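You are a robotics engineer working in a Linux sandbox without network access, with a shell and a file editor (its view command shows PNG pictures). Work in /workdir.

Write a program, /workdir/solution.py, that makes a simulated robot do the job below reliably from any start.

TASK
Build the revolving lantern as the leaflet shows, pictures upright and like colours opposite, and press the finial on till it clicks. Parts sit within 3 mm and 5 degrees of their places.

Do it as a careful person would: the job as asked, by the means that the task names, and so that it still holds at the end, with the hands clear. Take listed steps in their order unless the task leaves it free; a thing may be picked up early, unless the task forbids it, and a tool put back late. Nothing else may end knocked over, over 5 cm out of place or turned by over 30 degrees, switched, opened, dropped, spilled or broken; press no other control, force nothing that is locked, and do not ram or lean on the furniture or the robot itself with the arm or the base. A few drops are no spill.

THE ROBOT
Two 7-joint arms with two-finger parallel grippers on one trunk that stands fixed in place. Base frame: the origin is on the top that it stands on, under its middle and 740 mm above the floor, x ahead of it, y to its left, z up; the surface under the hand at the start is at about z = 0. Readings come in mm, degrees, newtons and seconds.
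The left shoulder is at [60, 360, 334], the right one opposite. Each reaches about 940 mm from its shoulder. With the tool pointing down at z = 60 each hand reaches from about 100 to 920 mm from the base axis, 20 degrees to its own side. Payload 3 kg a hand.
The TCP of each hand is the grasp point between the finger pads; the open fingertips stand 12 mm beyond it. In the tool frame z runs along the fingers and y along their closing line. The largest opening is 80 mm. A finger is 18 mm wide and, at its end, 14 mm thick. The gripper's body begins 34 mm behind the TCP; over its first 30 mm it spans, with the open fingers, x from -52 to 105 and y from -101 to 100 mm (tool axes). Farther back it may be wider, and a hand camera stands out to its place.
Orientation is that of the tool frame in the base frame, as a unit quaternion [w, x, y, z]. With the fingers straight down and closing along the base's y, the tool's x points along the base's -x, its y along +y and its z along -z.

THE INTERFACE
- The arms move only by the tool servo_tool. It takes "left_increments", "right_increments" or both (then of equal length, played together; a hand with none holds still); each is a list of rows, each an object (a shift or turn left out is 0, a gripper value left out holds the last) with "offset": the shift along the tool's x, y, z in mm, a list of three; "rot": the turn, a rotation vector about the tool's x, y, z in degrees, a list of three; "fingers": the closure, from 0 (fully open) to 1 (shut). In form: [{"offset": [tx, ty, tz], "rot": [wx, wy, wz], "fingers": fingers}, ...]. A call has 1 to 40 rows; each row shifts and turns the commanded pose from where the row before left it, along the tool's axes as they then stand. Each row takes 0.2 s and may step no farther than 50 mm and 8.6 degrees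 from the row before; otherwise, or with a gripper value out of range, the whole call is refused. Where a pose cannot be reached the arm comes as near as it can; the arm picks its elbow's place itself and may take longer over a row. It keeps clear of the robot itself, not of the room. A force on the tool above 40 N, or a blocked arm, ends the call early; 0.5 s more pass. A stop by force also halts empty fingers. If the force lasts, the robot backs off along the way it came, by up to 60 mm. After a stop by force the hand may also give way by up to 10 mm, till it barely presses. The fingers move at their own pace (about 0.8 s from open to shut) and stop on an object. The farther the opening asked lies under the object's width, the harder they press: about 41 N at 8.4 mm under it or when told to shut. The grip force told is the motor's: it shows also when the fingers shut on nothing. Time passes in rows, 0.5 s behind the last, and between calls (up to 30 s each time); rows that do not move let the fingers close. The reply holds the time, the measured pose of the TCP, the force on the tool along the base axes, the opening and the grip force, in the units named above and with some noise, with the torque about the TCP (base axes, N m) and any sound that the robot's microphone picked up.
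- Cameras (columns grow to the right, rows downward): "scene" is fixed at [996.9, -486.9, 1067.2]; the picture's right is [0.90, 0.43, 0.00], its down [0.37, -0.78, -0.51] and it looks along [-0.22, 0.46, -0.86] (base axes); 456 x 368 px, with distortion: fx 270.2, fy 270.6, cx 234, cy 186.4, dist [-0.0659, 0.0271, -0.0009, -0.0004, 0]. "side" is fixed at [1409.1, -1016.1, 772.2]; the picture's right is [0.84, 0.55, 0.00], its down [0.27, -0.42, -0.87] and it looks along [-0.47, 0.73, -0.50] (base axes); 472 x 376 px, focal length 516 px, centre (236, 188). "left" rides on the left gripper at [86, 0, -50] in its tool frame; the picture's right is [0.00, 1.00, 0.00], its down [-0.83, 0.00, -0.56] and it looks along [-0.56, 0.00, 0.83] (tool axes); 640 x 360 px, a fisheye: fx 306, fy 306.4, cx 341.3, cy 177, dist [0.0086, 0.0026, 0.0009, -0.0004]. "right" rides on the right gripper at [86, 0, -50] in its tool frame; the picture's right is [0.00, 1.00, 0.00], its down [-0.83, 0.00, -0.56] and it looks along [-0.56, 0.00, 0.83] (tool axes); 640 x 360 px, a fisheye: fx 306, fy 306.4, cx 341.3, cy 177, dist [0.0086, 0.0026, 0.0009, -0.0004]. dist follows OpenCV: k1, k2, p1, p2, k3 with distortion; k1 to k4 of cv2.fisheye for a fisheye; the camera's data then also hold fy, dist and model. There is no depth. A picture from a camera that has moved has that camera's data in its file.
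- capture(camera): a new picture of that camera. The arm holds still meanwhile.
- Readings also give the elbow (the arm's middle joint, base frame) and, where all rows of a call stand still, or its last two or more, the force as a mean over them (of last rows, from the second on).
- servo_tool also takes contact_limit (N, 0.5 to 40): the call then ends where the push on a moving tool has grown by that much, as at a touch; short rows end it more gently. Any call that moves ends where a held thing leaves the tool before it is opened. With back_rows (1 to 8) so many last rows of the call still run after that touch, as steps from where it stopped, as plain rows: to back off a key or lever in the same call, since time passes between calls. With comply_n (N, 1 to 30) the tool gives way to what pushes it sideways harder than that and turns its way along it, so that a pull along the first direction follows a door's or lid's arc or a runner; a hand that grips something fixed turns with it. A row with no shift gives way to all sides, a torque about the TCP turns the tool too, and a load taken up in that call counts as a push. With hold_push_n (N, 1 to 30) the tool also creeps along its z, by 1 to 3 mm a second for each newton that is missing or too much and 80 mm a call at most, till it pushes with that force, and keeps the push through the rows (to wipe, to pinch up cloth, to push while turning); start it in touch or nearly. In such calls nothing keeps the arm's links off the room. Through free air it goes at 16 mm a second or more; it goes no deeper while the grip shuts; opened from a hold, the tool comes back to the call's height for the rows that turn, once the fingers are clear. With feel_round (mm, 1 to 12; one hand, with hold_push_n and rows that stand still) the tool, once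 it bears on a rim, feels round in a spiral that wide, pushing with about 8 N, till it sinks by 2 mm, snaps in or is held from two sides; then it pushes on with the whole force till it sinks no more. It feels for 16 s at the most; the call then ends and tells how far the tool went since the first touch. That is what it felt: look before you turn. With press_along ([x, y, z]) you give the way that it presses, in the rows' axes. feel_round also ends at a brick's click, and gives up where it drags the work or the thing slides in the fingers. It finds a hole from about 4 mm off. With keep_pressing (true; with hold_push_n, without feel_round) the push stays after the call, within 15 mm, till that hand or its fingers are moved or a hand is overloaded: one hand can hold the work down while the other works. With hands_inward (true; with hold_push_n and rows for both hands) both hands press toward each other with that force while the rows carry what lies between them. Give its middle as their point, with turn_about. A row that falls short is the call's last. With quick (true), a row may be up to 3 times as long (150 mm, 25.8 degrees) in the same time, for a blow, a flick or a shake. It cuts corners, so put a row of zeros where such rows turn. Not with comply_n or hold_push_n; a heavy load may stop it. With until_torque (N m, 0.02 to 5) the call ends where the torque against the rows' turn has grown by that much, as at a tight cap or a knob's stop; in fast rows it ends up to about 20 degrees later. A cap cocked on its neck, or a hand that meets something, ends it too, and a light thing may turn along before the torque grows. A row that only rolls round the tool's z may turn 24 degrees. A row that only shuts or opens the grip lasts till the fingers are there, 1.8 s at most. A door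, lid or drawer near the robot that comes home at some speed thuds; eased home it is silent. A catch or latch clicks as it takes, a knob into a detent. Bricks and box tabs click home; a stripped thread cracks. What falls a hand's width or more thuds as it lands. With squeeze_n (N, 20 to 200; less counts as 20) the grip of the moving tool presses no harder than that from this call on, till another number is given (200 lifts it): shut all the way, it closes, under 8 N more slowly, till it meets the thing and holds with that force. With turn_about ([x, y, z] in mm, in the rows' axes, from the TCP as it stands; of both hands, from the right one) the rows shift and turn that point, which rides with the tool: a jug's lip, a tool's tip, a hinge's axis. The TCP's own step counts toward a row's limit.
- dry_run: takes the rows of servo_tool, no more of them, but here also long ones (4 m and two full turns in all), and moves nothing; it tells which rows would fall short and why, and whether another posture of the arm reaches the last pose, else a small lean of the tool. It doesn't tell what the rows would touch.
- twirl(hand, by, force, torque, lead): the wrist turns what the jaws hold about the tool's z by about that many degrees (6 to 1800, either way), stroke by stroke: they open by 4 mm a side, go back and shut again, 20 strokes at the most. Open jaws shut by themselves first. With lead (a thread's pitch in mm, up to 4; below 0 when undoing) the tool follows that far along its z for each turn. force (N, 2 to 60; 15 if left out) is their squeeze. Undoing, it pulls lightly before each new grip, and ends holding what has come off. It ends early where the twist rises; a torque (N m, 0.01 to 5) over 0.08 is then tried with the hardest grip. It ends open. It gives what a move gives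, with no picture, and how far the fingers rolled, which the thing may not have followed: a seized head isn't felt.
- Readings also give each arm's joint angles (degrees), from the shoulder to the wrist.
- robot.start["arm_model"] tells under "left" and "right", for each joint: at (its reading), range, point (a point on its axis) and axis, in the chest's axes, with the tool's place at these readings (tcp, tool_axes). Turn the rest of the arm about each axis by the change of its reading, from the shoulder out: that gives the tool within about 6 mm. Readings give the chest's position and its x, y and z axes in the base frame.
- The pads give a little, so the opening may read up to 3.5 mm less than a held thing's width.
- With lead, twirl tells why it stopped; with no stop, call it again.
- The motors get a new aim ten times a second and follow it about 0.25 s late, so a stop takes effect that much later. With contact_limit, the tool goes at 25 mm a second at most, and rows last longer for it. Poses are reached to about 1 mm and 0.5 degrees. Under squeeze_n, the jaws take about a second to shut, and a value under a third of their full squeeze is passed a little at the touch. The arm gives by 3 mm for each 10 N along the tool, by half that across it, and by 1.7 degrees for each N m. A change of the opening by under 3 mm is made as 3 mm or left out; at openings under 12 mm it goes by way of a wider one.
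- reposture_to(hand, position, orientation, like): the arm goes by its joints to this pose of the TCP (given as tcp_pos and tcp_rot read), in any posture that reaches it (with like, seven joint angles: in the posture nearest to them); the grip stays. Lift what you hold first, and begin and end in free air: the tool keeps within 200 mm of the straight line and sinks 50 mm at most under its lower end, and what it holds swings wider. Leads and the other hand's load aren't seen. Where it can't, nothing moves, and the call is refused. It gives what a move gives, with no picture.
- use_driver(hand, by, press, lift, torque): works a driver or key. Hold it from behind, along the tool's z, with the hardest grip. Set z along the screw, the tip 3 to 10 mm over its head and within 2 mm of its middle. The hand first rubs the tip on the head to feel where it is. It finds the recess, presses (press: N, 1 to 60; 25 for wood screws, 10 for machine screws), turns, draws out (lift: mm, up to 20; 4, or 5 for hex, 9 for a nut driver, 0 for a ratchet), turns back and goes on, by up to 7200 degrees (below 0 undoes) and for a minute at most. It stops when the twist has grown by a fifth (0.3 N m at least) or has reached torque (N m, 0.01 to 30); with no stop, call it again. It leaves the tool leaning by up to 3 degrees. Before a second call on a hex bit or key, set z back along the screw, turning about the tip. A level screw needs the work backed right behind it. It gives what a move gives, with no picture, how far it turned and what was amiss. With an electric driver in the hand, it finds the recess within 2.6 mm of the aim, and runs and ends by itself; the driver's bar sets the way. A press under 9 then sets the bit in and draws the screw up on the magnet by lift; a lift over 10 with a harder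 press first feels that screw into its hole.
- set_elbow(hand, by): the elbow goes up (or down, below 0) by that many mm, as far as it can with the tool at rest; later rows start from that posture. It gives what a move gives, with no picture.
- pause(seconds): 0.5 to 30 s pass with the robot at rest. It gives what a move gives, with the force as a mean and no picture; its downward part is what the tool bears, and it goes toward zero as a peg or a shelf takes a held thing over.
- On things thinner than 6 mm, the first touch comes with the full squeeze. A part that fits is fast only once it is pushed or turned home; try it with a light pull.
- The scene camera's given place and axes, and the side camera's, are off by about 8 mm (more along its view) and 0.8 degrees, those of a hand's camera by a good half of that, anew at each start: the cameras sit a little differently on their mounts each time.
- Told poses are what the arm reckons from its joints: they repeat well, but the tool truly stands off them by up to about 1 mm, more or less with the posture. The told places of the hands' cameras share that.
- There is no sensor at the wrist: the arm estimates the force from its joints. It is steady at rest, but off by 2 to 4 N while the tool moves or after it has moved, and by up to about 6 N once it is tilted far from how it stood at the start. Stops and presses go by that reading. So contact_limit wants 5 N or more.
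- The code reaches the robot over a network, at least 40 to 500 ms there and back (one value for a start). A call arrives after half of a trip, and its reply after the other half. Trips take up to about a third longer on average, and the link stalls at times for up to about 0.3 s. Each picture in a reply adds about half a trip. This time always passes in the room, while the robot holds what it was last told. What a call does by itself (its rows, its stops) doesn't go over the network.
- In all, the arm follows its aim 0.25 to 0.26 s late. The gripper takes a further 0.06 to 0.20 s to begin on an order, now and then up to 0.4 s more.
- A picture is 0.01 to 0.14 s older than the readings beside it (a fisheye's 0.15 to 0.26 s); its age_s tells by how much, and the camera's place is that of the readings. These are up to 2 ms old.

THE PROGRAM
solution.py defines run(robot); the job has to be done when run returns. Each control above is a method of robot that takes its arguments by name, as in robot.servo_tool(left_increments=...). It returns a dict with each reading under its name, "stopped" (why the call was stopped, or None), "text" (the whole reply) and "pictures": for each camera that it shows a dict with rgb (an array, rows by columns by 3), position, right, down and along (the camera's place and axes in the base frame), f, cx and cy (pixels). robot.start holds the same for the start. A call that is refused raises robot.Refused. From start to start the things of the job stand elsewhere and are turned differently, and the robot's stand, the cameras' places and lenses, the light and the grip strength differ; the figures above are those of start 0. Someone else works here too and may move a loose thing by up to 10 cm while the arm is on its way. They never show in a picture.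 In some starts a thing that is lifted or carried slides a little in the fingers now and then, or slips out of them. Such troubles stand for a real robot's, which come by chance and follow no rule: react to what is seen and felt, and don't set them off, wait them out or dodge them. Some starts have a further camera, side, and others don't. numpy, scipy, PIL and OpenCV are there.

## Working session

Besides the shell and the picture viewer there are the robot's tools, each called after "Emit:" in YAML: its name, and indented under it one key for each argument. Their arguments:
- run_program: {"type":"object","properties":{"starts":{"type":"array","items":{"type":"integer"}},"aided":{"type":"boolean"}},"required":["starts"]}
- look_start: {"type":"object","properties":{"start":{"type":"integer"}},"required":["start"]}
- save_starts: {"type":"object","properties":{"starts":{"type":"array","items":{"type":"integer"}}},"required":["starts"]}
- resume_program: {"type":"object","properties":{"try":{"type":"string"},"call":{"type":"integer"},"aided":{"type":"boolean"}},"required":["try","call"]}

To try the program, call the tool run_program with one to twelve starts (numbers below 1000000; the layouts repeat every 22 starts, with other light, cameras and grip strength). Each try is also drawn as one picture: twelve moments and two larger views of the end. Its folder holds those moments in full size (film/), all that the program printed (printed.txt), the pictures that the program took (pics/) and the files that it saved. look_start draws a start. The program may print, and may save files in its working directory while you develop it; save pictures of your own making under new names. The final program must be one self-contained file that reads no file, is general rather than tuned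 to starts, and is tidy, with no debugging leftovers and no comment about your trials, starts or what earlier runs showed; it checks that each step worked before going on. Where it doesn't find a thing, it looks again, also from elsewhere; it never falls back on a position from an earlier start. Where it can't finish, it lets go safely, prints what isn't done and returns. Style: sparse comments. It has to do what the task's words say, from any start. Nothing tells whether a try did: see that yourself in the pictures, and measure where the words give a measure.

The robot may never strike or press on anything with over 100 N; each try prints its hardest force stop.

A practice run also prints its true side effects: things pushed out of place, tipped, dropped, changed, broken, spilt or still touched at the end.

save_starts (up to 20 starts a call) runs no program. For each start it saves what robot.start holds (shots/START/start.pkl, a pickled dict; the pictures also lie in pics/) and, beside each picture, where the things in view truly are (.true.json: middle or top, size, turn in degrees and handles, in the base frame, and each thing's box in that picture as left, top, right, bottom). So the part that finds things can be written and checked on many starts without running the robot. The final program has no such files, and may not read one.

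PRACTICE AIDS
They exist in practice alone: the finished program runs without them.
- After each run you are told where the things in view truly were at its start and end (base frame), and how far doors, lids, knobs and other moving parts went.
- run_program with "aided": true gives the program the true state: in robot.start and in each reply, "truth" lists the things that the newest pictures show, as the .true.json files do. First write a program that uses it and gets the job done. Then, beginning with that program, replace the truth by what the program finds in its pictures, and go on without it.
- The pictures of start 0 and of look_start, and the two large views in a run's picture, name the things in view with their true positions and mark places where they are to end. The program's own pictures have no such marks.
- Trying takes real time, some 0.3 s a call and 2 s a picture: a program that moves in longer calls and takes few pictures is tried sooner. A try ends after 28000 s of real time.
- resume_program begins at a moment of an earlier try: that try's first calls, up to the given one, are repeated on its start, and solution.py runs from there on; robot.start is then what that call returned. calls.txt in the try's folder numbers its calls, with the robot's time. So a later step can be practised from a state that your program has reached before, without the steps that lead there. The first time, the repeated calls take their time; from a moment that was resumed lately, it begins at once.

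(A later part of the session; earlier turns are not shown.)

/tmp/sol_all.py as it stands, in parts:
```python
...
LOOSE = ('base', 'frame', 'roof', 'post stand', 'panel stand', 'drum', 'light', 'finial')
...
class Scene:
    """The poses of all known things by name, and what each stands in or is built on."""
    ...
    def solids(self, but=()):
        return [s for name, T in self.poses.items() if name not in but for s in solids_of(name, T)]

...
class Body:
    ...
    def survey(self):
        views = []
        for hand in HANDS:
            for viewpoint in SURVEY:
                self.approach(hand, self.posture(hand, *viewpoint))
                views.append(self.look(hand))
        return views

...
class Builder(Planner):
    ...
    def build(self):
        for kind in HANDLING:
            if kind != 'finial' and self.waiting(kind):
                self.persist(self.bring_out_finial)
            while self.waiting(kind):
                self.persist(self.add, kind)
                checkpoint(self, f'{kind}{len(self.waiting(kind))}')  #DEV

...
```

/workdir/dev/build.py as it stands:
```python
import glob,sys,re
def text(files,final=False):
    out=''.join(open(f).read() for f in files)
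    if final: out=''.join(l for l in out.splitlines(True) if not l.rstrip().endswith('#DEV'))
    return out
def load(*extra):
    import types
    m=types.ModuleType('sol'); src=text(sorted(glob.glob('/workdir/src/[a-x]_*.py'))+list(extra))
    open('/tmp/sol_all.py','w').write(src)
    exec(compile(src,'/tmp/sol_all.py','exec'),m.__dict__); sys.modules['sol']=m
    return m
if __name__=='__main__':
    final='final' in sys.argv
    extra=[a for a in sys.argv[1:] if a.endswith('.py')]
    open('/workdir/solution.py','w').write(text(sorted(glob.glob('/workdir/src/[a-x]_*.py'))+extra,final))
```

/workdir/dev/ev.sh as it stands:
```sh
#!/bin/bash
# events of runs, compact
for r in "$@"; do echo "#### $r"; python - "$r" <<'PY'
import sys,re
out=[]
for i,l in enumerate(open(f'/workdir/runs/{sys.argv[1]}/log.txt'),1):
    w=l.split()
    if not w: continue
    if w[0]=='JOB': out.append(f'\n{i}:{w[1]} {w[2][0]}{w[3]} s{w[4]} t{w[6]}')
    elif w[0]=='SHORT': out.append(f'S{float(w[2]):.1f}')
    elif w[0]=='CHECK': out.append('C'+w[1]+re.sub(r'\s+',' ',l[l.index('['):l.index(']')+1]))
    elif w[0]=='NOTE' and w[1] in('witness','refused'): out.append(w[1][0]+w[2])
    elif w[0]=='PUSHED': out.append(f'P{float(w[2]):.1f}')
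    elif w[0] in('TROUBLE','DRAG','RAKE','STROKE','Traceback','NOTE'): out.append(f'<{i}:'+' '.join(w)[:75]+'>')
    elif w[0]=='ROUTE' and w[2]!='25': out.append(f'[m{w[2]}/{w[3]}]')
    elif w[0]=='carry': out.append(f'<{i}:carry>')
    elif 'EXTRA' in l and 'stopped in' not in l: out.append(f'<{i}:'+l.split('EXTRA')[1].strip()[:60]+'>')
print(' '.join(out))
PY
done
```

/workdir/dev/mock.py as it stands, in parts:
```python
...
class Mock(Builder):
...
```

Emit:
run_program:
  starts: [89,75,99,81,86,90,91,92,93,94]

```text
start 89: the program ran to its end; ended at 1298 s after 660 calls; force stops 0; side effects: none; picture: runs/059_start89/film.png
truly, at the start (base frame, mm): lantern base middle [765.0, -9.0, 11.0], turned 83.0 degrees; lantern light middle [638.0, 83.0, 9.0], turned 44.0 degrees; spindle middle [732.0, 145.0, 47.0], turned 89.0 degrees; paper drum middle [841.0, 147.0, 36.0], turned -82.0 degrees; grooved post middle [733.0, 185.0, 73.0], turned 89.0 degrees; grooved post middle [734.0, 225.0, 73.0], turned 89.0 degrees; grooved post middle [735.0, 265.0, 73.0], turned 89.0 degrees; grooved post middle [736.0, 305.0, 73.0], turned 89.0 degrees; yellow lantern panel middle [852.0, 419.0, 63.0], turned 105.0 degrees; pink lantern panel middle [820.0, 410.0, 63.0], turned 105.0 degrees; yellow lantern panel middle [783.0, 400.0, 63.0], turned 105.0 degrees; pink lantern panel middle [746.0, 391.0, 63.0], turned 105.0 degrees; top frame middle [812.0, -425.0, 14.0], turned -26.0 degrees; lantern roof middle [737.0, -217.0, 31.0], turned 97.0 degrees; finial middle [629.0, -47.0, 9.0], turned -27.0 degrees; lantern leaflet middle [539.0, -380.0, 133.0], turned 89.0 degrees
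truly, at the end (base frame, mm): lantern base middle [729.0, 18.0, 11.0], turned 90.0 degrees; lantern light middle [728.0, 19.0, 27.0], turned 13.0 degrees; paper drum middle [728.0, 18.0, 87.0], turned -30.0 degrees; grooved post middle [782.0, -35.0, 73.0], turned 0.0 degrees; grooved post middle [676.0, -34.0, 73.0], turned -178.0 degrees; grooved post middle [676.0, 71.0, 73.0], turned 88.0 degrees; grooved post middle [782.0, 71.0, 73.0], turned -90.0 degrees; yellow lantern panel middle [782.0, 18.0, 73.0], turned 90.0 degrees; pink lantern panel middle [729.0, 71.0, 73.0], turned 180.0 degrees; yellow lantern panel middle [675.0, 19.0, 73.0], turned 90.0 degrees; pink lantern panel middle [729.0, -35.0, 73.0], turned 0.0 degrees; top frame middle [728.0, 19.0, 134.0], turned 0.0 degrees; lantern roof middle [728.0, 19.0, 163.0], turned 90.0 degrees; finial middle [728.0, 19.0, 201.0], turned -75.0 degrees; xylophone leaflet middle [559.0, 380.0, 133.0], turned -90.0 degrees; lantern leaflet middle [539.0, -380.0, 133.0], turned 89.0 degrees
The lantern is built.

start 75: the program ran to its end; ended at 1454 s after 774 calls; force stops 0; side effects: none; picture: runs/059_start75/film.png
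truly, at the start (base frame, mm): lantern base middle [701.0, -13.0, 11.0], turned 84.0 degrees; lantern light middle [891.0, 448.0, 9.0], turned -101.0 degrees; spindle middle [736.0, 113.0, 47.0], turned 99.0 degrees; paper drum middle [866.0, 14.0, 36.0], turned 85.0 degrees; grooved post middle [729.0, 152.0, 73.0], turned 99.0 degrees; grooved post middle [722.0, 192.0, 73.0], turned 99.0 degrees; grooved post middle [716.0, 231.0, 73.0], turned 99.0 degrees; grooved post middle [709.0, 271.0, 73.0], turned 99.0 degrees; yellow lantern panel middle [818.0, 427.0, 63.0], turned 94.0 degrees; pink lantern panel middle [784.0, 424.0, 63.0], turned 94.0 degrees; yellow lantern panel middle [746.0, 422.0, 63.0], turned 94.0 degrees; pink lantern panel middle [708.0, 419.0, 63.0], turned 94.0 degrees; top frame middle [795.0, -424.0, 15.0], turned -60.0 degrees; lantern roof middle [747.0, -178.0, 31.0], turned 94.0 degrees; finial middle [903.0, -175.0, 9.0], turned 35.0 degrees; beater middle [405.0, -194.0, 63.0], turned -90.0 degrees
truly, at the end (base frame, mm): lantern base middle [700.0, -14.0, 11.0], turned 84.0 degrees; lantern light middle [701.0, -14.0, 27.0], turned -111.0 degrees; spindle middle [701.0, -14.0, 65.0], turned 142.0 degrees; paper drum middle [701.0, -15.0, 87.0], turned -16.0 degrees; grooved post middle [747.0, -72.0, 73.0], turned 174.0 degrees; grooved post middle [642.0, -60.0, 73.0], turned 84.0 degrees; grooved post middle [759.0, 33.0, 73.0], turned 85.0 degrees; grooved post middle [654.0, 45.0, 73.0], turned 82.0 degrees; yellow lantern panel middle [694.0, -66.0, 73.0], turned -7.0 degrees; pink lantern panel middle [753.0, -20.0, 73.0], turned -96.0 degrees; yellow lantern panel middle [707.0, 39.0, 73.0], turned -7.0 degrees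; pink lantern panel middle [647.0, -7.0, 73.0], turned -96.0 degrees; top frame middle [700.0, -14.0, 134.0], turned -7.0 degrees; lantern roof middle [700.0, -14.0, 163.0], turned 84.0 degrees; finial middle [700.0, -14.0, 201.0], turned -111.0 degrees; xylophone leaflet middle [559.0, 380.0, 133.0], turned -90.0 degrees
The lantern is built.

start 99: the simulator could not run this start; take another

start 81: the simulator could not run this start; take another

start 86: the program ran to its end; ended at 1532 s after 786 calls; force stops 0; side effects: none; picture: runs/059_start86/film.png
truly, at the start (base frame, mm): lantern base middle [737.0, 15.0, 11.0], turned 89.0 degrees; lantern light middle [878.0, -51.0, 9.0], turned -69.0 degrees; spindle middle [708.0, 139.0, 47.0], turned 66.0 degrees; paper drum middle [887.0, 97.0, 36.0], turned 122.0 degrees; grooved post middle [725.0, 176.0, 73.0], turned 66.0 degrees; grooved post middle [741.0, 213.0, 73.0], turned 66.0 degrees; grooved post middle [757.0, 249.0, 73.0], turned 66.0 degrees; grooved post middle [773.0, 286.0, 73.0], turned 66.0 degrees; yellow lantern panel middle [817.0, 433.0, 63.0], turned 101.0 degrees; pink lantern panel middle [784.0, 427.0, 63.0], turned 101.0 degrees; yellow lantern panel middle [747.0, 420.0, 63.0], turned 101.0 degrees; pink lantern panel middle [709.0, 413.0, 63.0], turned 101.0 degrees; top frame middle [841.0, -395.0, 14.0], turned 1.0 degrees; lantern roof middle [753.0, -187.0, 31.0], turned -85.0 degrees; finial middle [888.0, 223.0, 9.0], turned -118.0 degrees; lantern leaflet middle [547.0, -370.0, 133.0], turned 87.0 degrees
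truly, at the end (base frame, mm): lantern base middle [738.0, 14.0, 11.0], turned 90.0 degrees; lantern light middle [738.0, 14.0, 27.0], turned -126.0 degrees; spindle middle [738.0, 14.0, 65.0], turned 78.0 degrees; paper drum middle [738.0, 14.0, 87.0], turned 93.0 degrees; grooved post middle [791.0, 67.0, 73.0], turned 91.0 degrees; grooved post middle [685.0, 67.0, 73.0], turned 0.0 degrees; grooved post middle [791.0, -39.0, 73.0], turned 180.0 degrees; grooved post middle [685.0, -39.0, 73.0], turned 0.0 degrees; yellow lantern panel middle [792.0, 14.0, 73.0], turned 90.0 degrees; pink lantern panel middle [738.0, 67.0, 73.0], turned 180.0 degrees; yellow lantern panel middle [685.0, 13.0, 73.0], turned 90.0 degrees; pink lantern panel middle [739.0, -39.0, 73.0], turned 0.0 degrees; top frame middle [738.0, 13.0, 134.0], turned 90.0 degrees; lantern roof middle [738.0, 14.0, 163.0], turned -90.0 degrees; finial middle [738.0, 14.0, 201.0], turned -74.0 degrees; xylophone leaflet middle [559.0, 380.0, 133.0], turned -90.0 degrees
The lantern is built.

start 90: the program ran to its end; ended at 1310 s after 742 calls; force stops 0; side effects: none; picture: runs/059_start90/film.png
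truly, at the start (base frame, mm): lantern base middle [687.0, -78.0, 11.0], turned 96.0 degrees; lantern light middle [847.0, -47.0, 9.0], turned -130.0 degrees; spindle middle [728.0, 48.0, 47.0], turned 98.0 degrees; paper drum middle [868.0, 45.0, 36.0], turned -163.0 degrees; grooved post middle [723.0, 88.0, 73.0], turned 98.0 degrees; grooved post middle [717.0, 127.0, 73.0], turned 98.0 degrees; grooved post middle [712.0, 167.0, 73.0], turned 98.0 degrees; grooved post middle [707.0, 207.0, 73.0], turned 98.0 degrees; yellow lantern panel middle [859.0, 366.0, 63.0], turned 120.0 degrees; pink lantern panel middle [830.0, 349.0, 63.0], turned 120.0 degrees; yellow lantern panel middle [797.0, 330.0, 63.0], turned 120.0 degrees; pink lantern panel middle [765.0, 311.0, 63.0], turned 120.0 degrees; top frame middle [815.0, -462.0, 14.0], turned 92.0 degrees; lantern roof middle [794.0, -278.0, 31.0], turned 14.0 degrees; finial middle [812.0, -167.0, 9.0], turned 159.0 degrees; gift box leaflet middle [551.0, 720.0, 133.0], turned 90.0 degrees
truly, at the end (base frame, mm): lantern base middle [685.0, -71.0, 11.0], turned 95.0 degrees; lantern light middle [685.0, -71.0, 27.0], turned 9.0 degrees; spindle middle [685.0, -71.0, 65.0], turned 110.0 degrees; paper drum middle [685.0, -70.0, 87.0], turned -111.0 degrees; grooved post middle [743.0, -119.0, 73.0], turned 94.0 degrees; grooved post middle [637.0, -128.0, 73.0], turned 7.0 degrees; grooved post middle [628.0, -23.0, 73.0], turned 91.0 degrees; grooved post middle [734.0, -13.0, 73.0], turned 5.0 degrees; yellow lantern panel middle [738.0, -66.0, 73.0], turned 95.0 degrees; pink lantern panel middle [690.0, -123.0, 73.0], turned -175.0 degrees; yellow lantern panel middle [632.0, -76.0, 73.0], turned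 95.0 degrees; pink lantern panel middle [681.0, -19.0, 73.0], turned -175.0 degrees; top frame middle [686.0, -70.0, 134.0], turned -175.0 degrees; lantern roof middle [687.0, -71.0, 163.0], turned 5.0 degrees; finial middle [687.0, -71.0, 201.0], turned -100.0 degrees; lantern leaflet middle [545.0, -458.0, 133.0], turned 91.0 degrees
The lantern is built.

start 91: the program ran to its end; ended at 1199 s after 649 calls; force stops 0; side effects: none; picture: runs/059_start91/film.png
truly, at the start (base frame, mm): lantern base middle [647.0, -55.0, 11.0], turned -116.0 degrees; lantern light middle [641.0, 100.0, 9.0], turned -115.0 degrees; spindle middle [733.0, 87.0, 47.0], turned 94.0 degrees; paper drum middle [861.0, 329.0, 36.0], turned 173.0 degrees; grooved post middle [730.0, 127.0, 73.0], turned 94.0 degrees; grooved post middle [727.0, 167.0, 73.0], turned 94.0 degrees; grooved post middle [725.0, 207.0, 73.0], turned 94.0 degrees; grooved post middle [722.0, 247.0, 73.0], turned 94.0 degrees; yellow lantern panel middle [886.0, 430.0, 63.0], turned 89.0 degrees; pink lantern panel middle [852.0, 430.0, 63.0], turned 89.0 degrees; yellow lantern panel middle [814.0, 431.0, 63.0], turned 89.0 degrees; pink lantern panel middle [776.0, 431.0, 63.0], turned 89.0 degrees; top frame middle [752.0, -344.0, 18.0], turned -176.0 degrees; lantern roof middle [842.0, -158.0, 31.0], turned -12.0 degrees; finial middle [834.0, 57.0, 9.0], turned -19.0 degrees; beater middle [405.0, -194.0, 63.0], turned -90.0 degrees
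truly, at the end (base frame, mm): lantern base middle [647.0, -56.0, 11.0], turned -116.0 degrees; lantern light middle [647.0, -56.0, 27.0], turned -36.0 degrees; paper drum middle [647.0, -56.0, 87.0], turned 104.0 degrees; grooved post middle [718.0, -32.0, 73.0], turned 64.0 degrees; grooved post middle [575.0, -80.0, 73.0], turned 68.0 degrees; grooved post middle [671.0, -128.0, 73.0], turned 64.0 degrees; grooved post middle [622.0, 15.0, 73.0], turned 63.0 degrees; yellow lantern panel middle [624.0, -104.0, 73.0], turned 153.0 degrees; pink lantern panel middle [598.0, -33.0, 73.0], turned -116.0 degrees; yellow lantern panel middle [671.0, -9.0, 73.0], turned -26.0 degrees; pink lantern panel middle [694.0, -80.0, 73.0], turned 63.0 degrees; top frame middle [647.0, -56.0, 134.0], turned -116.0 degrees; lantern roof middle [646.0, -56.0, 163.0], turned -26.0 degrees; finial middle [646.0, -56.0, 201.0], turned 139.0 degrees; xylophone leaflet middle [559.0, 380.0, 133.0], turned -90.0 degrees; lantern leaflet middle [546.0, -381.0, 133.0], turned 87.0 degrees
The lantern is built.

start 92: the program did not end by itself; ended at 960 s after 530 calls; force stops 0; side effects: none; picture: runs/059_start92/film.png
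truly, at the start (base frame, mm): lantern base middle [573.0, -8.0, 11.0], turned -100.0 degrees; lantern light middle [824.0, -20.0, 9.0], turned -155.0 degrees; spindle middle [731.0, 84.0, 47.0], turned 83.0 degrees; paper drum middle [854.0, 73.0, 36.0], turned 127.0 degrees; grooved post middle [736.0, 124.0, 73.0], turned 83.0 degrees; grooved post middle [741.0, 164.0, 73.0], turned 83.0 degrees; grooved post middle [745.0, 203.0, 73.0], turned 83.0 degrees; grooved post middle [750.0, 243.0, 73.0], turned 83.0 degrees; yellow lantern panel middle [823.0, 345.0, 63.0], turned 97.0 degrees; pink lantern panel middle [790.0, 341.0, 63.0], turned 97.0 degrees; yellow lantern panel middle [752.0, 336.0, 63.0], turned 97.0 degrees; pink lantern panel middle [714.0, 331.0, 63.0], turned 97.0 degrees; top frame middle [828.0, -411.0, 17.0], turned -92.0 degrees; lantern roof middle [788.0, -222.0, 31.0], turned 60.0 degrees; finial middle [716.0, -29.0, 9.0], turned -152.0 degrees; xylophone leaflet middle [559.0, 330.0, 133.0], turned -90.0 degrees
truly, at the end (base frame, mm): lantern base middle [575.0, -9.0, 11.0], turned -100.0 degrees; lantern light middle [575.0, -8.0, 27.0], turned -91.0 degrees; spindle middle [575.0, -8.0, 65.0], turned 34.0 degrees; paper drum middle [575.0, -8.0, 87.0], turned 12.0 degrees; grooved post middle [532.0, 52.0, 73.0], turned 84.0 degrees; grooved post middle [514.0, -52.0, 73.0], turned 79.0 degrees; grooved post middle [636.0, 34.0, 73.0], turned -10.0 degrees; grooved post middle [618.0, -70.0, 73.0], turned 80.0 degrees; yellow lantern panel middle [584.0, 44.0, 73.0], turned -10.0 degrees; pink lantern panel middle [627.0, -17.0, 73.0], turned 80.0 degrees; yellow lantern panel middle [566.0, -61.0, 73.0], turned -10.0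 degrees; pink lantern panel middle [523.0, 0.0, 73.0], turned 80.0 degrees; top frame middle [575.0, -8.0, 134.0], turned -10.0 degrees; lantern roof middle [576.0, -8.0, 163.0], turned 81.0 degrees; finial middle [716.0, -29.0, 9.0], turned -152.0 degrees; post stand middle [739.0, 164.0, 9.0], turned 82.0 degrees

start 93: the simulator could not run this start; take another

start 94: the simulator could not run this start; take another
```

```bash
cd /workdir; ls runs/059_start92 runs/ | tail -60; tail -20 runs/059_start92/log.txt | cut -c1-250; cat runs/059_start92/printed.txt | tail; free -m; df -h /workdir /tmp
```

```text
048_start59
048_start61
048_start64
048_start67
048_start77
049_start59
050_start46
051_start46
052_start46
053_start46
054_start46
055_start46
056_start1
056_start11
056_start15
056_start9
057_start12
057_start17
057_start2
057_start20
057_start4
057_start6
058_start12
058_start20
058_start4
058_start6
059_start75
059_start81
059_start86
059_start89
059_start90
059_start91
059_start92
059_start93
059_start94
059_start99

runs/059_start92:
calls.txt
cp_drum0.pkl
cp_frame0.pkl
cp_light0.pkl
cp_panel0.pkl
cp_panel1.pkl
cp_panel2.pkl
cp_panel3.pkl
cp_post0.pkl
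cp_post1.pkl
cp_post2.pkl
cp_post3.pkl
cp_roof0.pkl
cp_spindle0.pkl
cp_survey.pkl
film
film.png
log.txt
pics
printed.txt
solution.py
text.txt
  fit 807 roof v[128, 129] share 0.51 d[ 0.29 -0.19  3.45  0.02 -0.17  0.01] at [574.83  -9.61 131.98] yaw 80.4 lean 0.2
  fit 808 roof v[128, 129] share 0.47 d[ 0.83 -0.12  6.52  0.02 -1.09 -0.01] at [574.7   -9.65 132.92] yaw 80.4 lean 1.2
  fit 809 roof v[128, 129] share 0.03 d[ 0.15 -0.06  0.75 -0.    0.59 -0.  ] at [575.19  -9.83 142.69] yaw 80.4 lean 0.5
   SHORT roof -0.38298351804553477 [0.07 0.12]
  [526 955.8] servo r  p[575.2  -8.5 180. ] F[-0.4 -1.  -1.2] M[-0.04 -0.09  0.03] g46.1  
  [527 957.5] servo r  p[575.8  -8.3 224.9] F[-0.5 -1.  -1.6] M[ 0.13 -0.02 -0.01] g46.1  
  [528 958.9] pause r  p[575.7  -8.3 224.7] F[-0.5 -1.1 -1.9] M[ 0.14 -0.02 -0.01] g46.1  
  view 130 right
  view 131 left
  fit 810 lantern v[130, 131] share 0.81 d[-0.11  0.14  0.01  0.02 -0.02 -0.02] at [574.31  -9.71   0.05] yaw 80.2 lean 0.0
  fit 811 lantern v[130, 131] share 0.82 d[-0.09  0.29 -0.03  0.06 -0.03 -0.04] at [574.17  -9.67   0.  ] yaw 80.2 lean 0.1
  fit 812 lantern v[131] share 0.70 d[-0.16 -0.07  0.47 -0.02 -0.01 -0.01] at [574.35  -9.88   0.52] yaw 80.2 lean 0.0
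  fit 813 roof v[130, 131] share 0.63 d[-0.12 -0.7   0.24 -0.45 -0.6   0.03] at [575.23 -10.01 132.27] yaw 80.2 lean 0.7
  fit 814 roof v[130, 131] share 0.61 d[-0.23 -0.75 -0.8  -0.62 -0.98 -0.05] at [575.24 -10.15 132.23] yaw 80.1 lean 1.2
  fit 815 roof v[130, 131] share 0.62 d[-0.03 -1.07 -4.37 -0.76 -0.47  0.06] at [575.54 -10.01 132.66] yaw 80.2 lean 0.9
  fit 816 roof v[130, 131] share 0.60 d[ 0.11 -1.41 -7.87 -0.86 -0.05  0.16] at [575.83  -9.9  133.16] yaw 80.3 lean 0.9
  fit 817 roof v[130, 131] share 0.13 d[ 0.49 -2.62 -0.67 -0.07  1.34  0.42] at [577.26  -9.44 144.35] yaw 80.6 lean 1.3
   CHECK 0.63 [-0.12 -0.7   0.24] 0.7475602734342557
== roof0 call 528 t 958.9
PLANS [('finial', 'r', 0, 0.0)]
               total        used        free      shared  buff/cache   available
Mem:            3984         363        3033          13         827        3621
Swap:              0           0           0
Filesystem      Size  Used Avail Use% Mounted on
/dev/vda        252G   10G   72G  13% /
/dev/vda        252G   10G   72G  13% /
```

```bash
cd /workdir; bash dev/ev.sh 059_start89 059_start75 059_start86 059_start90 059_start91 059_start92
```

```text
#### 059_start89
<12:NOTE posture [ 6. -0. -6. 0. 0. -0. -0.]> <46:NOTE posture [ 6. 0. -7. -0. 0. 0. -0.]> 
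78:light r0 s0.89 t10 w0.55 S0.2 C0.88[0.31 0.58 0.09] 
173:spindle l0 s0.81 t-15 <200:NOTE posture [ 8. -0. -8. 0. 0. 1. 0.]> <216:NOTE helper 12.6 [ 0.8 -1.7 0.6] [-0.8 0.4 -1.4]> <221:NOTE deep [-0.07 0.06 45.81] [ 0.5 -0.8 2.8] [-2.3 0.5 0.2]> <228:NOTE onward 0.59> w0.49 S0.4 C0.75[-1.17 -0.07 0.4 ] 
312:drum l0 s0.88 t-10 w0.79 S0.7 C0.76[ 2.52 -0.8 1.14] <408:DRAG post stand post#0 left [18. -0. -0.] 0.336 0.0 0.9> 
437:post#2 l0 s0.96 t5 w0.56 <463:NOTE posture [ 12. 0. -12. -0. -0. 0. 0.]> S0.5 C0.78[-0.15 -0.06 0.28] 
536:post#3 l3 s0.73 t-15 <541:NOTE posture [-6. 0. 6. -0. 0. -0. -0.]> w0.47 S0.2 C0.83[ 0.46 -0.6 0.08] 
642:post#0 l2 s0.53 t-30 w0.66 S0.0 C0.84[0.08 0.12 0.19] 
743:post#1 l1 s0.93 t5 w0.55 S0.1 C0.92[0.09 0.33 0.14] <843:DRAG base post#1 left [-33. 23. 0.] 0.273 0.006 0.99> <845:carry> <846:carry> <880:DRAG base post#1 right [-33. 23. 0.] 0.249 0.005 0.98> 
934:panel#0 l2 s0.72 t25 w0.46 <980:NOTE posture [ 6. -0. -6. 0. -0. 0. 0.]> <982:NOTE posture [ 12. -0. -12. 0. 1. -0. -1.]> S-0.4 C0.72[-0.53 0.22 -0.31] 
1055:panel#3 l1 s0.77 t-5 w0.73 S-0.2 C0.71[ 0.26 -0.35 -0.24] 
1174:panel#2 l0 s0.9 t5 w0.58 S-0.6 C0.75[ 0.77 0.09 -0.37] 
1290:panel#1 l3 s0.92 t0 w0.26 S-0.1 C0.75[-0.66 0.6 -0.22] 
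1406:frame r0 s0.92 t0 <1421:TROUBLE the frame could not be reached> 
1439:frame r0 s0.84 t0 w0.44 S-0.3 C0.79[ 0.17 -0.05 -0.26] 
1533:roof r0 s0.98 t0 w0.45 S-0.2 C0.63[-0.58 -0.5 0.19] 
1629:finial r0 s0.67 t65 w0.42 <1652:NOTE posture [ 13. 0. -13. -0. -0. -0. 0.]> S1.3 <1711:NOTE press 12.3 False> <1713:NOTE press 18.1 False> <1715:NOTE press 23.2 False> <1717:NOTE press 27.7 False> <1718:{'heard': 'snap'}> <1719:NOTE press 31.8 True> C0.38[-0.18 -0.07 0.45]
#### 059_start75
<13:NOTE posture [ 6. -0. -6. 0. -0. -0. -0.]> <43:NOTE posture [-6. -0. 6. 0. -0. -0. 0.]> <77:RAKE finial 0.12131878351685733 ('right', 'post#0') 1> <98:STROKE 0.26312022783580685 0.23483306417100247 [ 928.05 -171.42 2.5 ] [-38.> w0.49 S-0.3 C0.73[ 0.26 0.52 -0.39] <217:RAKE light 0.102250270710751 ('left', 'post#0') 15> <239:STROKE 0.21597179611279022 0.17310012326031968 [907.04 419.3 2.5 ] [-57.5 9> w0.51 S1.3 C0.6[-0.5 -0.25 0.19] 
340:light l0 s0.68 t20 w0.6 S-0.0 C0.87[ 0.71 -0.12 -0.01] 
436:spindle r0 s0.83 t30 <479:NOTE helper 12.6 [-0.9 0.5 3.5] [-2.6 1. -3.3]> <484:NOTE deep [-0.6 -0.25 45.95] [-3.6 1.2 3.9] [0.3 1.5 0.1]> <489:NOTE posture [-7. 0. 7. -0. 0. 1. -0.]> <491:NOTE onward 0.97> w0.35 S0.6 C0.75[-0.36 0.51 0.25] 
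575:drum l0 s0.65 t40 w0.99 S1.2 S1.2 C0.68[-0.1 0.84 0.92] <693:DRAG post stand post#0 left [ 38. -12. -0.] 0.427 0.0 0.88> 
724:post#3 l0 s0.82 t0 w0.43 S0.3 C0.8[ 0.29 -0.41 0.23] 
825:post#2 l3 s0.91 t5 w0.43 S-0.5 C0.87[-0.02 -0. -0.11] 
932:post#0 l2 s0.85 t10 w0.6 S-1.3 C0.85[-0.24 -0.11 -0.06] 
1031:post#1 l1 s0.96 t-5 w0.62 S-0.1 C0.92[-0.22 0.35 -0.04] <1130:DRAG panel stand panel#1 left [40. 3. -0.] 0.21 0.001 0.96> 
1190:panel#0 l1 s0.55 t5 w0.74 S-0.4 C0.69[-0.53 -0.23 -0.22] 
1300:panel#3 l0 s0.74 t-5 w0.32 S-0.1 C0.67[-0.07 -0.49 -0.15] 
1418:panel#1 l2 s0.88 t20 <1452:TROUBLE the panel could not be reached> 
1513:panel#1 l2 s0.71 t20 w0.29 S-0.2 C0.82[-0.05 -0. -0.12] 
1631:panel#2 l3 s0.93 t0 w0.25 <1673:NOTE posture [ 7. -0. -7. -0. 1. 0. -1.]> S-0.2 C0.65[ 0.04 -0.28 -0.17] 
1747:frame r0 s0.95 t0 w0.23 S-0.5 C0.82[-0.24 0.17 -0.59] 
1843:roof r0 s0.97 t0 w0.34 S0.5 C0.66[ 0.52 -0.29 0.13] <1945:carry> 
1981:finial r0 s0.41 t70 w0.37 S1.2 <2061:NOTE press 8.1 False> <2062:{'heard': 'snap'}> <2063:NOTE press 12.5 True> C0.63[-0.01 -0.04 -0.28]
#### 059_start86
<12:NOTE posture [ 6. -0. -6. 0. 0. -0. -0.]> <46:NOTE posture [ 7. -0. -8. 0. 0. -0. -0.]> <76:RAKE finial 0 None None> <79:RAKE light 0.08858175765772075 ('right', 'post#0') 0> <100:STROKE 0.21387134731664925 0.15914922392996123 [902.9 -74.94 2.5 ] [-42.43 > w0.44 S0.3 C0.83[-0.27 -0.43 -0.04] 
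201:light r0 s0.35 t-30 w0.42 S0.0 C0.7[ 0. -0.19 0.18] <298:RAKE finial 0 None None> 
301:spindle r0 s0.8 t25 <344:NOTE helper 12.6 [-2.5 1.1 -2.4] [ 1.9 -2.1 0.2]> <349:NOTE deep [ 0.28 -0.17 45.4 ] [-0.7 0.9 -1.7] [ 0. -2.5 3.9]> <354:NOTE posture [-8. 0. 7. -0. 0. 0. -0.]> <356:NOTE onward 0.96> w0.36 S0.8 C0.76[-0.74 0.38 0.32] <436:RAKE finial 0 None None> 
439:drum l0 s0.6 t30 w1.07 S1.6 C0.66[0.73 0.37 1.12] <535:RAKE finial 0.037722382305305134 ('left', 'post#3') 14> <556:STROKE 0.05903349292862649 0.046825195490132754 [897.47 253.22 2.5 ] [ -29.> w0.27 S0.5 C0.76[0.86 0.18 0.09] <669:carry> 
706:post#0 l0 s0.84 t-10 w0.31 <733:NOTE posture [ 9. -0. -9. -0. -0. 0. 0.]> <754:NOTE slid [ -0.2 -0.8 -18. ]> S0.5 C0.7[ 0.43 -0.36 0.26] 
809:post#1 l1 s0.9 t-5 w0.48 S-0.4 C0.81[0.18 0.05 0.1 ] 
910:post#2 l3 s0.8 t20 w0.6 S1.1 C0.64[0.2 0.4 0.14] 
1012:post#3 l2 s0.97 t0 w0.6 S0.1 C0.9[ 0.19 -0.12 0.2 ] <1112:DRAG panel stand panel#1 left [31. 6. 0.] 0.201 0.001 0.96> 
1172:panel#0 l3 s0.48 t30 w0.41 S-0.1 C0.73[ 0.15 -0.39 -0.06] 
1286:panel#3 l2 s0.58 t-5 w0.69 S0.3 C0.69[ 0.56 -0.5 -0.09] 
1401:panel#2 l1 s0.9 t5 w0.63 S-0.3 C0.72[-1.06 -0.4 -0.24] 
1515:panel#1 l0 s0.92 t0 w0.26 S-0.4 C0.65[-0.01 -0.04 -0.21] 
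1631:frame r0 s0.95 t0 <1643:TROUBLE the frame is not where it was> 
1662:frame r0 s0.78 t30 w0.34 <1686:NOTE posture [ 7. 1. -8. -0. 1. 1. -0.]> S0.5 C0.77[-0.32 -0.45 0.22] 
1760:roof r0 s0.95 t10 <1777:TROUBLE the roof slipped out of the fingers> 
1798:roof r0 s0.89 t10 w0.44 <1836:NOTE slid [ 0.9 -0.8 -6.7]> S0.1 C0.62[-0.36 0.17 0.49] <1892:carry> <1893:carry> 
1923:finial r0 s0.82 t65 w0.41 <1945:NOTE posture [ 13. -0. -13. 0. 1. -0. -0.]> S1.7 <2004:NOTE press 6.2 False> <2006:NOTE press 13.2 False> <2007:{'heard': 'snap'}> <2008:NOTE press 15.1 True> C0.38[0.1 0.03 0.11]
#### 059_start90
<12:NOTE posture [ 7. -0. -7. 0. 0. -0. 0.]> <76:carry> 
106:light r0 s0.54 t-30 w0.32 <131:NOTE posture [ 11. 0. -12. -0. -0. 0. -0.]> S0.1 C0.89[ 0.1 -0.51 0.16] 
206:spindle r0 s0.75 t30 <254:NOTE helper 12.5 [-4.3 2.3 0.6] [ 2.1 -1.3 -0.3]> <259:NOTE deep [-0.58 -0.14 44.88] [-1.7 0.4 0.4] [-2.2 0.1 -0.3]> <264:NOTE posture [-8. 0. 7. -0. 0. 1. -0.]> <266:NOTE onward 0.97> w0.43 S0.1 C0.76[0.42 0.45 0.19] 
349:drum l0 s0.51 t40 w1.0 S1.3 S1.3 C0.64[-0.49 -0.02 0.89] <465:DRAG post stand post#0 right [36. 5. 0.] 0.197 0.0 0.75> 
499:post#3 l0 s0.78 t0 w0.47 S0.3 C0.85[ 0.49 -0.36 0.02] 
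600:post#1 l2 s0.87 t5 w0.66 S-1.8 C0.83[ 0.11 -0.01 -0.24] 
701:post#0 r3 s0.56 t40 w0.42 <745:NOTE slid [ 2.9 -4.4 3. ]> S14.0 S14.2 S13.7 S13.9 S13.8 S13.8 S13.8 S13.7 S13.8 S12.2 S13.7 S2.4 P2.5 S2.0 P1.9 C0.83[-0.25 -1.02 -0.32] 
1091:post#2 l1 s0.75 t-15 w0.47 S0.1 C0.75[-0.4 -0.33 0.02] 
1197:panel#0 l3 s0.79 t15 w0.42 S-0.4 C0.48[-0.01 -0.05 -0.06] 
1318:panel#1 l2 s0.87 t15 w0.37 S2.3 P0.1 C0.76[ 0.31 -0.26 0.03] 
1454:panel#2 l1 s0.87 t0 w0.44 S-0.7 C0.56[ 0.27 0.26 -0.34] 
1570:panel#3 l0 s0.89 t-5 w0.22 S0.8 C0.63[-0.08 0.57 0.35] 
1686:frame r0 s0.94 t0 w0.44 S-0.9 C0.75[ 0.56 0.03 -0.78] 
1784:roof r0 s0.98 t0 w0.44 S0.3 C0.61[ 0.26 -0.03 0.26] <1879:carry> <1880:carry> 
1913:finial r0 s0.77 t65 w0.4 S1.3 <1994:NOTE press 11.6 False> <1995:{'heard': 'snap'}> <1996:NOTE press 13.8 True> C0.47[0.09 0.01 0.08]
#### 059_start91
<12:NOTE posture [ 6. -0. -6. 0. 0. -0. -0.]> <46:NOTE posture [ 7. 0. -7. -0. 0. 0. -0.]> 
78:light r0 s0.89 t10 w0.49 S0.3 C0.86[ 0.65 -0.35 0.11] 
176:spindle r0 s0.84 t25 <219:NOTE helper 12.6 [-1.3 1. 2.8] [1.1 1.1 0.3]> <224:NOTE deep [-0.07 0.86 45.84] [-2.5 0.6 4.2] [1.6 1.6 0.6]> <229:NOTE posture [-7. 0. 7. -0. 0. 1. -0.]> <231:NOTE onward 0.98> w0.39 S0.5 C0.82[-0.13 0.54 0.28] 
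315:drum l0 s0.57 t-10 w0.93 S1.0 C0.75[0.14 0.19 0.82] <413:DRAG post stand post#0 left [36. 2. 0.] 0.537 0.003 0.92> 
443:post#3 l0 s0.96 t5 w0.31 S0.1 C0.88[0.01 0.16 0.14] 
540:post#2 l2 s0.95 t5 w0.47 S0.5 C0.86[-0.47 -0.3 0.32] 
641:post#1 l1 s0.96 t0 w0.33 S0.5 C0.87[0.18 0.16 0.31] 
740:post#0 l3 s0.96 t0 w0.54 S0.3 C0.89[ 0.14 -0.02 0.2 ] <838:DRAG panel stand panel#2 left [-32. 0. -0.] 0.254 0.001 0.97> 
897:panel#0 l1 s0.52 t0 w0.34 <992:NOTE slid [ 1. -0.9 -5.9]> S-5.9 C0.7[-0.61 0.22 -0.13] 
1010:panel#3 l2 s0.6 t-10 w0.78 S0.1 C0.74[-1.08 -0.61 -0.11] 
1128:panel#2 l3 s0.92 t0 w0.29 S-0.1 C0.78[ 0.44 0.16 -0.1 ] 
1244:panel#1 l0 s0.89 t0 w0.26 S0.0 C0.83[ 0.2 -0.38 -0.19] 
1363:frame r0 s0.93 t0 w0.34 <1402:NOTE slid [-1.5 -0.4 -7.2]> S-0.3 C0.84[-0.11 -0.27 -0.43] 
1458:roof r0 s0.85 t-10 w0.38 S0.9 C0.65[-0.19 -0.26 0.13] <1553:carry> <1588:carry> <1589:carry> 
1627:finial r0 s0.69 t65 w0.12 S1.1 <1704:NOTE press 10.4 False> <1706:NOTE press 16.7 False> <1707:{'heard': 'snap'}> <1708:NOTE press 22.3 True> C0.63[ 0.16 -0.15 -0.09]
#### 059_start92

76:light r0 s0.71 t20 w0.46 S0.1 C0.87[-0.04 -0.73 0.11] 
171:spindle r0 s0.83 t30 <212:NOTE helper 12.5 [ 3.3 -2.7 3.4] [-1.4 1.9 -0.9]> <217:NOTE deep [ 0.06 0.53 45.63] [ 1.6 -2.6 3.3] [-0.8 -1.7 0.3]> <222:NOTE posture [-8. -0. 8. -0. 1. 0. -0.]> <224:NOTE onward 0.97> w0.4 S0.3 C0.78[-0.23 -0.25 0.34] 
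308:drum l0 s0.74 t40 w0.93 S0.9 C0.74[-0.55 0.43 1.24] 
404:post#2 l3 s0.9 t10 w0.53 S0.6 C0.91[0.29 0.11 0.14] 
506:post#0 r0 s0.77 t30 w0.71 S0.8 C0.86[0.2 0.31 0.01] 
608:post#1 l1 s0.93 t5 w0.47 S0.3 C0.87[-0.07 0.14 0.29] 
708:post#3 l2 s0.96 t5 w0.61 S0.1 C0.86[-0.43 0.12 -0.09] <807:DRAG panel stand panel#1 left [32. 4. -0.] 0.154 0.0 0.95> 
867:panel#0 l3 s0.35 t25 w0.47 S0.4 C0.67[ 0.14 0.27 -0.06] 
978:panel#3 l0 s0.6 t0 w0.39 S0.2 C0.79[-0.02 -0.56 -0.16] 
1094:panel#2 l1 s0.92 t0 w0.56 S-0.6 C0.73[-0.32 -0.13 -0.26] 
1211:panel#1 l2 s0.9 t5 w0.51 S-0.7 C0.8[ 0.66 0.42 -0.28] 
1327:frame r0 s0.94 t0 w0.27 <1365:NOTE slid [-0.4 -1.3 -4.9]> S0.1 C0.86[ 0.35 -0.41 -0.15] 
1421:roof r0 s0.96 t0 w0.29 S-0.4 C0.63[-0.12 -0.7 0.24]
```

```bash
cd /workdir; for s in 99 81 93 94; do echo == $s; ls runs/059_start$s | tr '\n' ' '; tail -3 runs/059_start$s/log.txt | cut -c1-200; ls -l --time-style=full-iso runs/059_start$s/log.txt; done; ls -l --time-style=full-iso runs/059_start*/log.txt; dmesg 2>/dev/null | tail -20
```

```text
== 99
cp_survey.pkl log.txt pics printed.txt solution.py text.txt == survey call 55 t 80.2
SCENE {'leaflet#0': ([558.5, 379.4, 0.0], np.float64(180.0)), 'leaflet#1': ([549.8, -315.7, 0.0], np.float64(-1.8)), 'base': ([700.3, -4.4, -0.0], np.float64(82.8)), 'frame': ([795.0, -473.2, 6.6], np
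FINIAL 0.85 0.47
-rw-r--r-- 1 agent agent 5462 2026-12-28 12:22:13.599192324 +0000 runs/059_start99/log.txt
== 81
cp_drum0.pkl cp_light0.pkl cp_panel2.pkl cp_panel3.pkl cp_post0.pkl cp_post1.pkl cp_post2.pkl cp_post3.pkl cp_spindle0.pkl cp_survey.pkl log.txt pics printed.txt solution.py text.txt   view 106 right
  fit 638 lantern v[105, 106] share 0.82 d[-0.14  0.83  0.09 -0.02 -0.02 -0.27] at [ 617.41 -152.37    0.09] yaw 21.4 lean 0.0
  fit 639 lantern v[105, 106] share 0.82 d[-0.16  0.83  0.08 -0.02 -0.02 -0.27] at [ 617.4  -152.38    0.08] yaw 21.4 lean 0.0
-rw-r--r-- 1 agent agent 119971 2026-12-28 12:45:19.335130092 +0000 runs/059_start81/log.txt
== 93
log.txt pics printed.txt solution.py text.txt   [54 87.4] repos l  p[789.7 431.8 339.8] F[-0.7  1.1 -2.4] M[ 0.15 -0.08  0.08] g80.0  
  [55 88.8] pause l  p[789.6 430.1 340.1] F[ 0.   2.9 -2.1] M[-0.07 -0.03 -0.04] g80.0  
  view 11 left
-rw-r--r-- 1 agent agent 4412 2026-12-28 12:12:18.751219038 +0000 runs/059_start93/log.txt
== 94
log.txt pics printed.txt solution.py text.txt   [54 85.9] repos l  p[789.9 428.9 340.5] F[ 0.4 -2.  -1.3] M[0.17 0.11 0.1 ] g80.0  
  [55 87.2] pause l  p[790.  428.9 340.4] F[ 0.3 -2.  -1.1] M[0.18 0.09 0.1 ] g80.0  
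  view 11 left
-rw-r--r-- 1 agent agent 4442 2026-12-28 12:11:57.855219977 +0000 runs/059_start94/log.txt
-rw-r--r-- 1 agent agent 198207 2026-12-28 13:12:15.663057505 +0000 runs/059_start75/log.txt
-rw-r--r-- 1 agent agent 119971 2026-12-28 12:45:19.335130092 +0000 runs/059_start81/log.txt
-rw-r--r-- 1 agent agent 189859 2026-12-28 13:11:46.263058825 +0000 runs/059_start86/log.txt
-rw-r--r-- 1 agent agent 162823 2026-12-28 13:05:24.195075983 +0000 runs/059_start89/log.txt
-rw-r--r-- 1 agent agent 194641 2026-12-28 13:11:28.883059606 +0000 runs/059_start90/log.txt
-rw-r--r-- 1 agent agent 164227 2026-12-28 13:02:43.323083208 +0000 runs/059_start91/log.txt
-rw-r--r-- 1 agent agent 143317 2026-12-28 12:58:00.659095902 +0000 runs/059_start92/log.txt
-rw-r--r-- 1 agent agent   4412 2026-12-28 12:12:18.751219038 +0000 runs/059_start93/log.txt
-rw-r--r-- 1 agent agent   4442 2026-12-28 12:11:57.855219977 +0000 runs/059_start94/log.txt
-rw-r--r-- 1 agent agent   5462 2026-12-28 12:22:13.599192324 +0000 runs/059_start99/log.txt
```

```bash
cd /workdir/dev; cat cpb.py load.py mock.py mk.sh; cat data.py | head -60
```

```text
import build,sys,pickle,zlib,base64
build.load('/workdir/dev/hooks.py')
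import sol
from sol import *
sol.log=lambda *a: None
class Rob:
    class Refused(Exception): pass
def builder(run,tag,cls=None):
    r=Rob(); r.start=pickle.load(open(f'/workdir/shots/{int(run.split("start")[1])%22}/start.pkl','rb')); b=(cls or Builder)(r)
    restore(b,base64.b64encode(zlib.compress(open(f'/workdir/runs/{run}/cp_{tag}.pkl','rb').read()))); return b
import pickle,numpy as np,cv2
from sol import *
def load(run):
    vs,fs=pickle.load(open(f'/workdir/runs/{run}/fits.pkl','rb')); V=[]
    for d in vs:
        v=View.__new__(View); v.__dict__.update(d); v.fingers=[Solid(*s) for s in d['fingers']]; v.maps={}; v.slack=0.
        v.image=cv2.GaussianBlur((v.rgb/d['grey']).astype(np.float32),(0,0),.6); V.append(v)
    F=[f[:5]+([Solid(*s) for s in f[5]],)+f[6:] for f in fs]
    return {v.index:v for v in V},F
# kinematic dry run of the whole plan, no pictures
import build,sys
build.load('/workdir/dev/hooks.py')
from data import *
import sol,time
from feas2 import scene
LOG=[]
sol.log=lambda *a: LOG.append(' '.join(map(str,a)))
sol.checkpoint=lambda *a: None
def clutter(s):
    fn=rundir(s)+'/clutter.pkl'
    if not os.path.exists(fn): pickle.dump([tuple(c) for c in Maps(survey(s),scene(s).solids(),(500,920),(-560,560)).clutter()],open(fn,'wb'))
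    return [Solid(*c) for c in pickle.load(open(fn,'rb'))]
class Rob:
    class Refused(Exception): pass
class Mock(Builder):
    def __init__(self,s):
        r=Rob(); r.start=pickle.load(open(f'/workdir/shots/{s%22}/start.pkl','rb')); super().__init__(r); self.scene=scene(s%22)
        if s>=22:
            g=np.random.default_rng(s)
            for _ in range(200):
                n=LOOSE[g.integers(8)]; d=np.r_[g.uniform(-70,70,2),0]; T=moved(self.scene.poses[n],d)
                b=cover(solids_of(n,T))
                if 480<b[:,0].min() and b[:,0].max()<925 and clearances(self.scene.solids([n]+self.scene.riders(n)),b).min()>12: self.scene.move(n,T); LOG.append(f'MOVED {n} {d}'); break
        self.q={h:self.posture(h,*PARKING) for h in HANDS}; self.g=dict.fromkeys(HANDS,80.); self.homes=dict(self.scene.poses)
        P=sorted(self.parts('panel'),key=lambda n:self.scene.poses[n][0,3]); self.yellow={P[1],P[3]}; self.n=0; self.clutter=clutter(s%22); self.room=(99,)
    def tool(self,h): return self.arms[h].frames(self.q[h])[0,7]
    def joints(self,h): return self.q[h]
    def gap(self,h): return self.g[h]
    def call(self,control,**k):
        self.n+=1
        if control=='reposture_to': self.q[k['hand']]=self.arms[k['hand']].from_readings(k['like'])
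    def glide(self,h,T,*a,**k):
        self.n+=1; q=self.arms[h].follow(self.q[h][None],T[None],6)[0]
        if np.isnan(q[0]): LOG.append(f'SHORTFALL {h} {T[:3,3]}'); raise Failed('falls short')
        self.q[h]=q; c=clearances(self.scene.solids(),self.arms[h].balls(q)).min(); self.room=min(self.room,(round(float(c)),LOG[-1][:18]))
    def fingers(self,h,g,**k): self.g[h]=g or (14 if self.loads[OTHER[h]] else HANDLING[kind_of(self.target)].width)
    def grasp(self,g): self.target=g.name; super().grasp(g)
    def locate(self,*a): pass
    def look(self,*a,**k): pass
    def measure_load(self,*a): pass
    def force(self,h): return 0
    def seek(self,*a): pass
    def check(self,*a): pass
    def find_finial(self,*a): pass
    def press(self,*a): self.clicked=True
    def sight(self,h,*a,**k): return self.loads[h[0]].in_hand
if __name__=='__main__':
  for s in map(int,sys.argv[1:]):
    LOG.clear(); b=Mock(s); t=time.time(); end='ok'
    try: b.build(); b.withdraw()
    except Failed as e: end=f'FAILED {e}'
    open(f'/tmp/mock{s}.txt','w').write('\n'.join(LOG))
    out=[]
    for l in LOG:
        w=l.split()
        if w[0]=='JOB': out.append(f'{w[1][:2]}{w[2][0]}{w[6]}:{w[4].lstrip("0")}')
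        elif w[0] in('DRAG','STROKE','TROUBLE','SHORTFALL','MOVED'): out.append('<'+' '.join(w if w[0]!='STROKE' else [w[0],w[2][:4]]+w[-4:])[:60]+'>')
        elif w[0]=='RAKE': out.append(f'<RAKE {w[1]} {float(w[2]):.2f}>')
        elif w[:2]==['NOTE','witness']: out.append('w'+w[2].lstrip('0'))
        elif w[0]=='ROUTE' and (w[2]!='25' or int(w[3])>3): out.append(f'[m{w[2]}/{w[3]}]')
        elif w[0]=='carry': out.append(f'<c{w[2][0]}{w[3]}>')
        elif w[0]=='FINIAL': out.append(f'F{w[1][1:]}/{w[2][1:]}')
    print(s,end,b.room,f'{time.time()-t:.0f}s',' '.join(out),flush=True)
#!/bin/bash
export OMP_NUM_THREADS=1 OPENBLAS_NUM_THREADS=1; cd /workdir/dev; a=(); b=(); i=0
for s in "$@"; do if (( i++ % 2 )); then b+=($s); else a+=($s); fi; done
python mock.py ${a[@]} > /tmp/a.txt 2>&1 & sleep 2; python mock.py ${b[@]} > /tmp/b.txt 2>&1; wait; cat /tmp/a.txt /tmp/b.txt | sort -n -s
import glob,os,pickle,numpy as np
from sol import *
def rundir(s): return [d for d in sorted(glob.glob(f'/workdir/runs/0[01][069]_start{s}')) if os.path.exists(d+'/log.pkl')][-1]
CAM=np.eye(4); CAM[:3,3]=86,0,-50
def survey(s,run=None):
    run=run or rundir(s); L=pickle.load(open(run+'/log.pkl','rb')); V=[]
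    for tag,h,r in L:
        if not h: continue
        p=r['pictures'][h]
        a=np.radians(34.25); C=CAM.copy(); C[:3,:3]=np.array([[0,1,0],[-np.cos(a),0,-np.sin(a)],[-np.sin(a),0,np.cos(a)]]).T
        v=View(p,h,np.eye(4),80); v=View(p,h,v.told@inv(C),80); V.append(v)
    fn=run+'/M2.pkl'
    if os.path.exists(fn): M=pickle.load(open(fn,'rb'))
    else: M=calibrate(V); pickle.dump(M,open(fn,'wb'))
    g=np.array([128.]*3)
    for v in V: v.pose=v.told@M[v.hand]; g=v.balance(g)
    return V
```

```bash
cd /workdir/dev; cat > mem.py <<'E'
import sys,tracemalloc,time,resource
from mock import *
def peak(f):
    def g(*a,**k):
        tracemalloc.reset_peak(); b=tracemalloc.get_traced_memory()[0]; t=time.time(); r=f(*a,**k); p=tracemalloc.get_traced_memory()[1]
        if p-b>4e7: print(f.__name__,round((p-b)/1e6),'MB',round(time.time()-t,1),'s',flush=True)
        return r
    return g
tracemalloc.start()
if sys.argv[1]=='see':
    V=survey(4); print('views',tracemalloc.get_traced_memory()[0]/1e6)
    peak(calibrate)(V); sc=Scene(); peak(sc.find_leaflets)(V)
    maps=peak(Maps)(V,sc.solids(),y_range=(-680,640))
    for k in LOOSE: peak(sc.find)(k,V,maps)
    print('now',tracemalloc.get_traced_memory()[0]/1e6)
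    peak(maps.find_fallen)('post')
else:
    for n in ('carry_finial','rake','drag','assign','post_witness','travel'):
        setattr(Mock,n,peak(getattr(Builder,n)))
    b=Mock(int(sys.argv[1])); b.build()
print('rss',resource.getrusage(0).ru_maxrss/1e3)
E
export OMP_NUM_THREADS=1 OPENBLAS_NUM_THREADS=1; python mem.py see > /tmp/a.txt 2>&1 & python mem.py 4 > /tmp/b.txt 2>&1; wait; cat /tmp/a.txt /tmp/b.txt
```

```text
views 41.684289
calibrate 87 MB 8.4 s
find 46 MB 4.1 s
find 44 MB 3.9 s
find 82 MB 2.4 s
find 57 MB 2.6 s
find 46 MB 2.2 s
find 57 MB 1.4 s
find 71 MB 16.4 s
now 372.20135
find_fallen 499 MB 44.1 s
rss 999.884
rss 272.896
```

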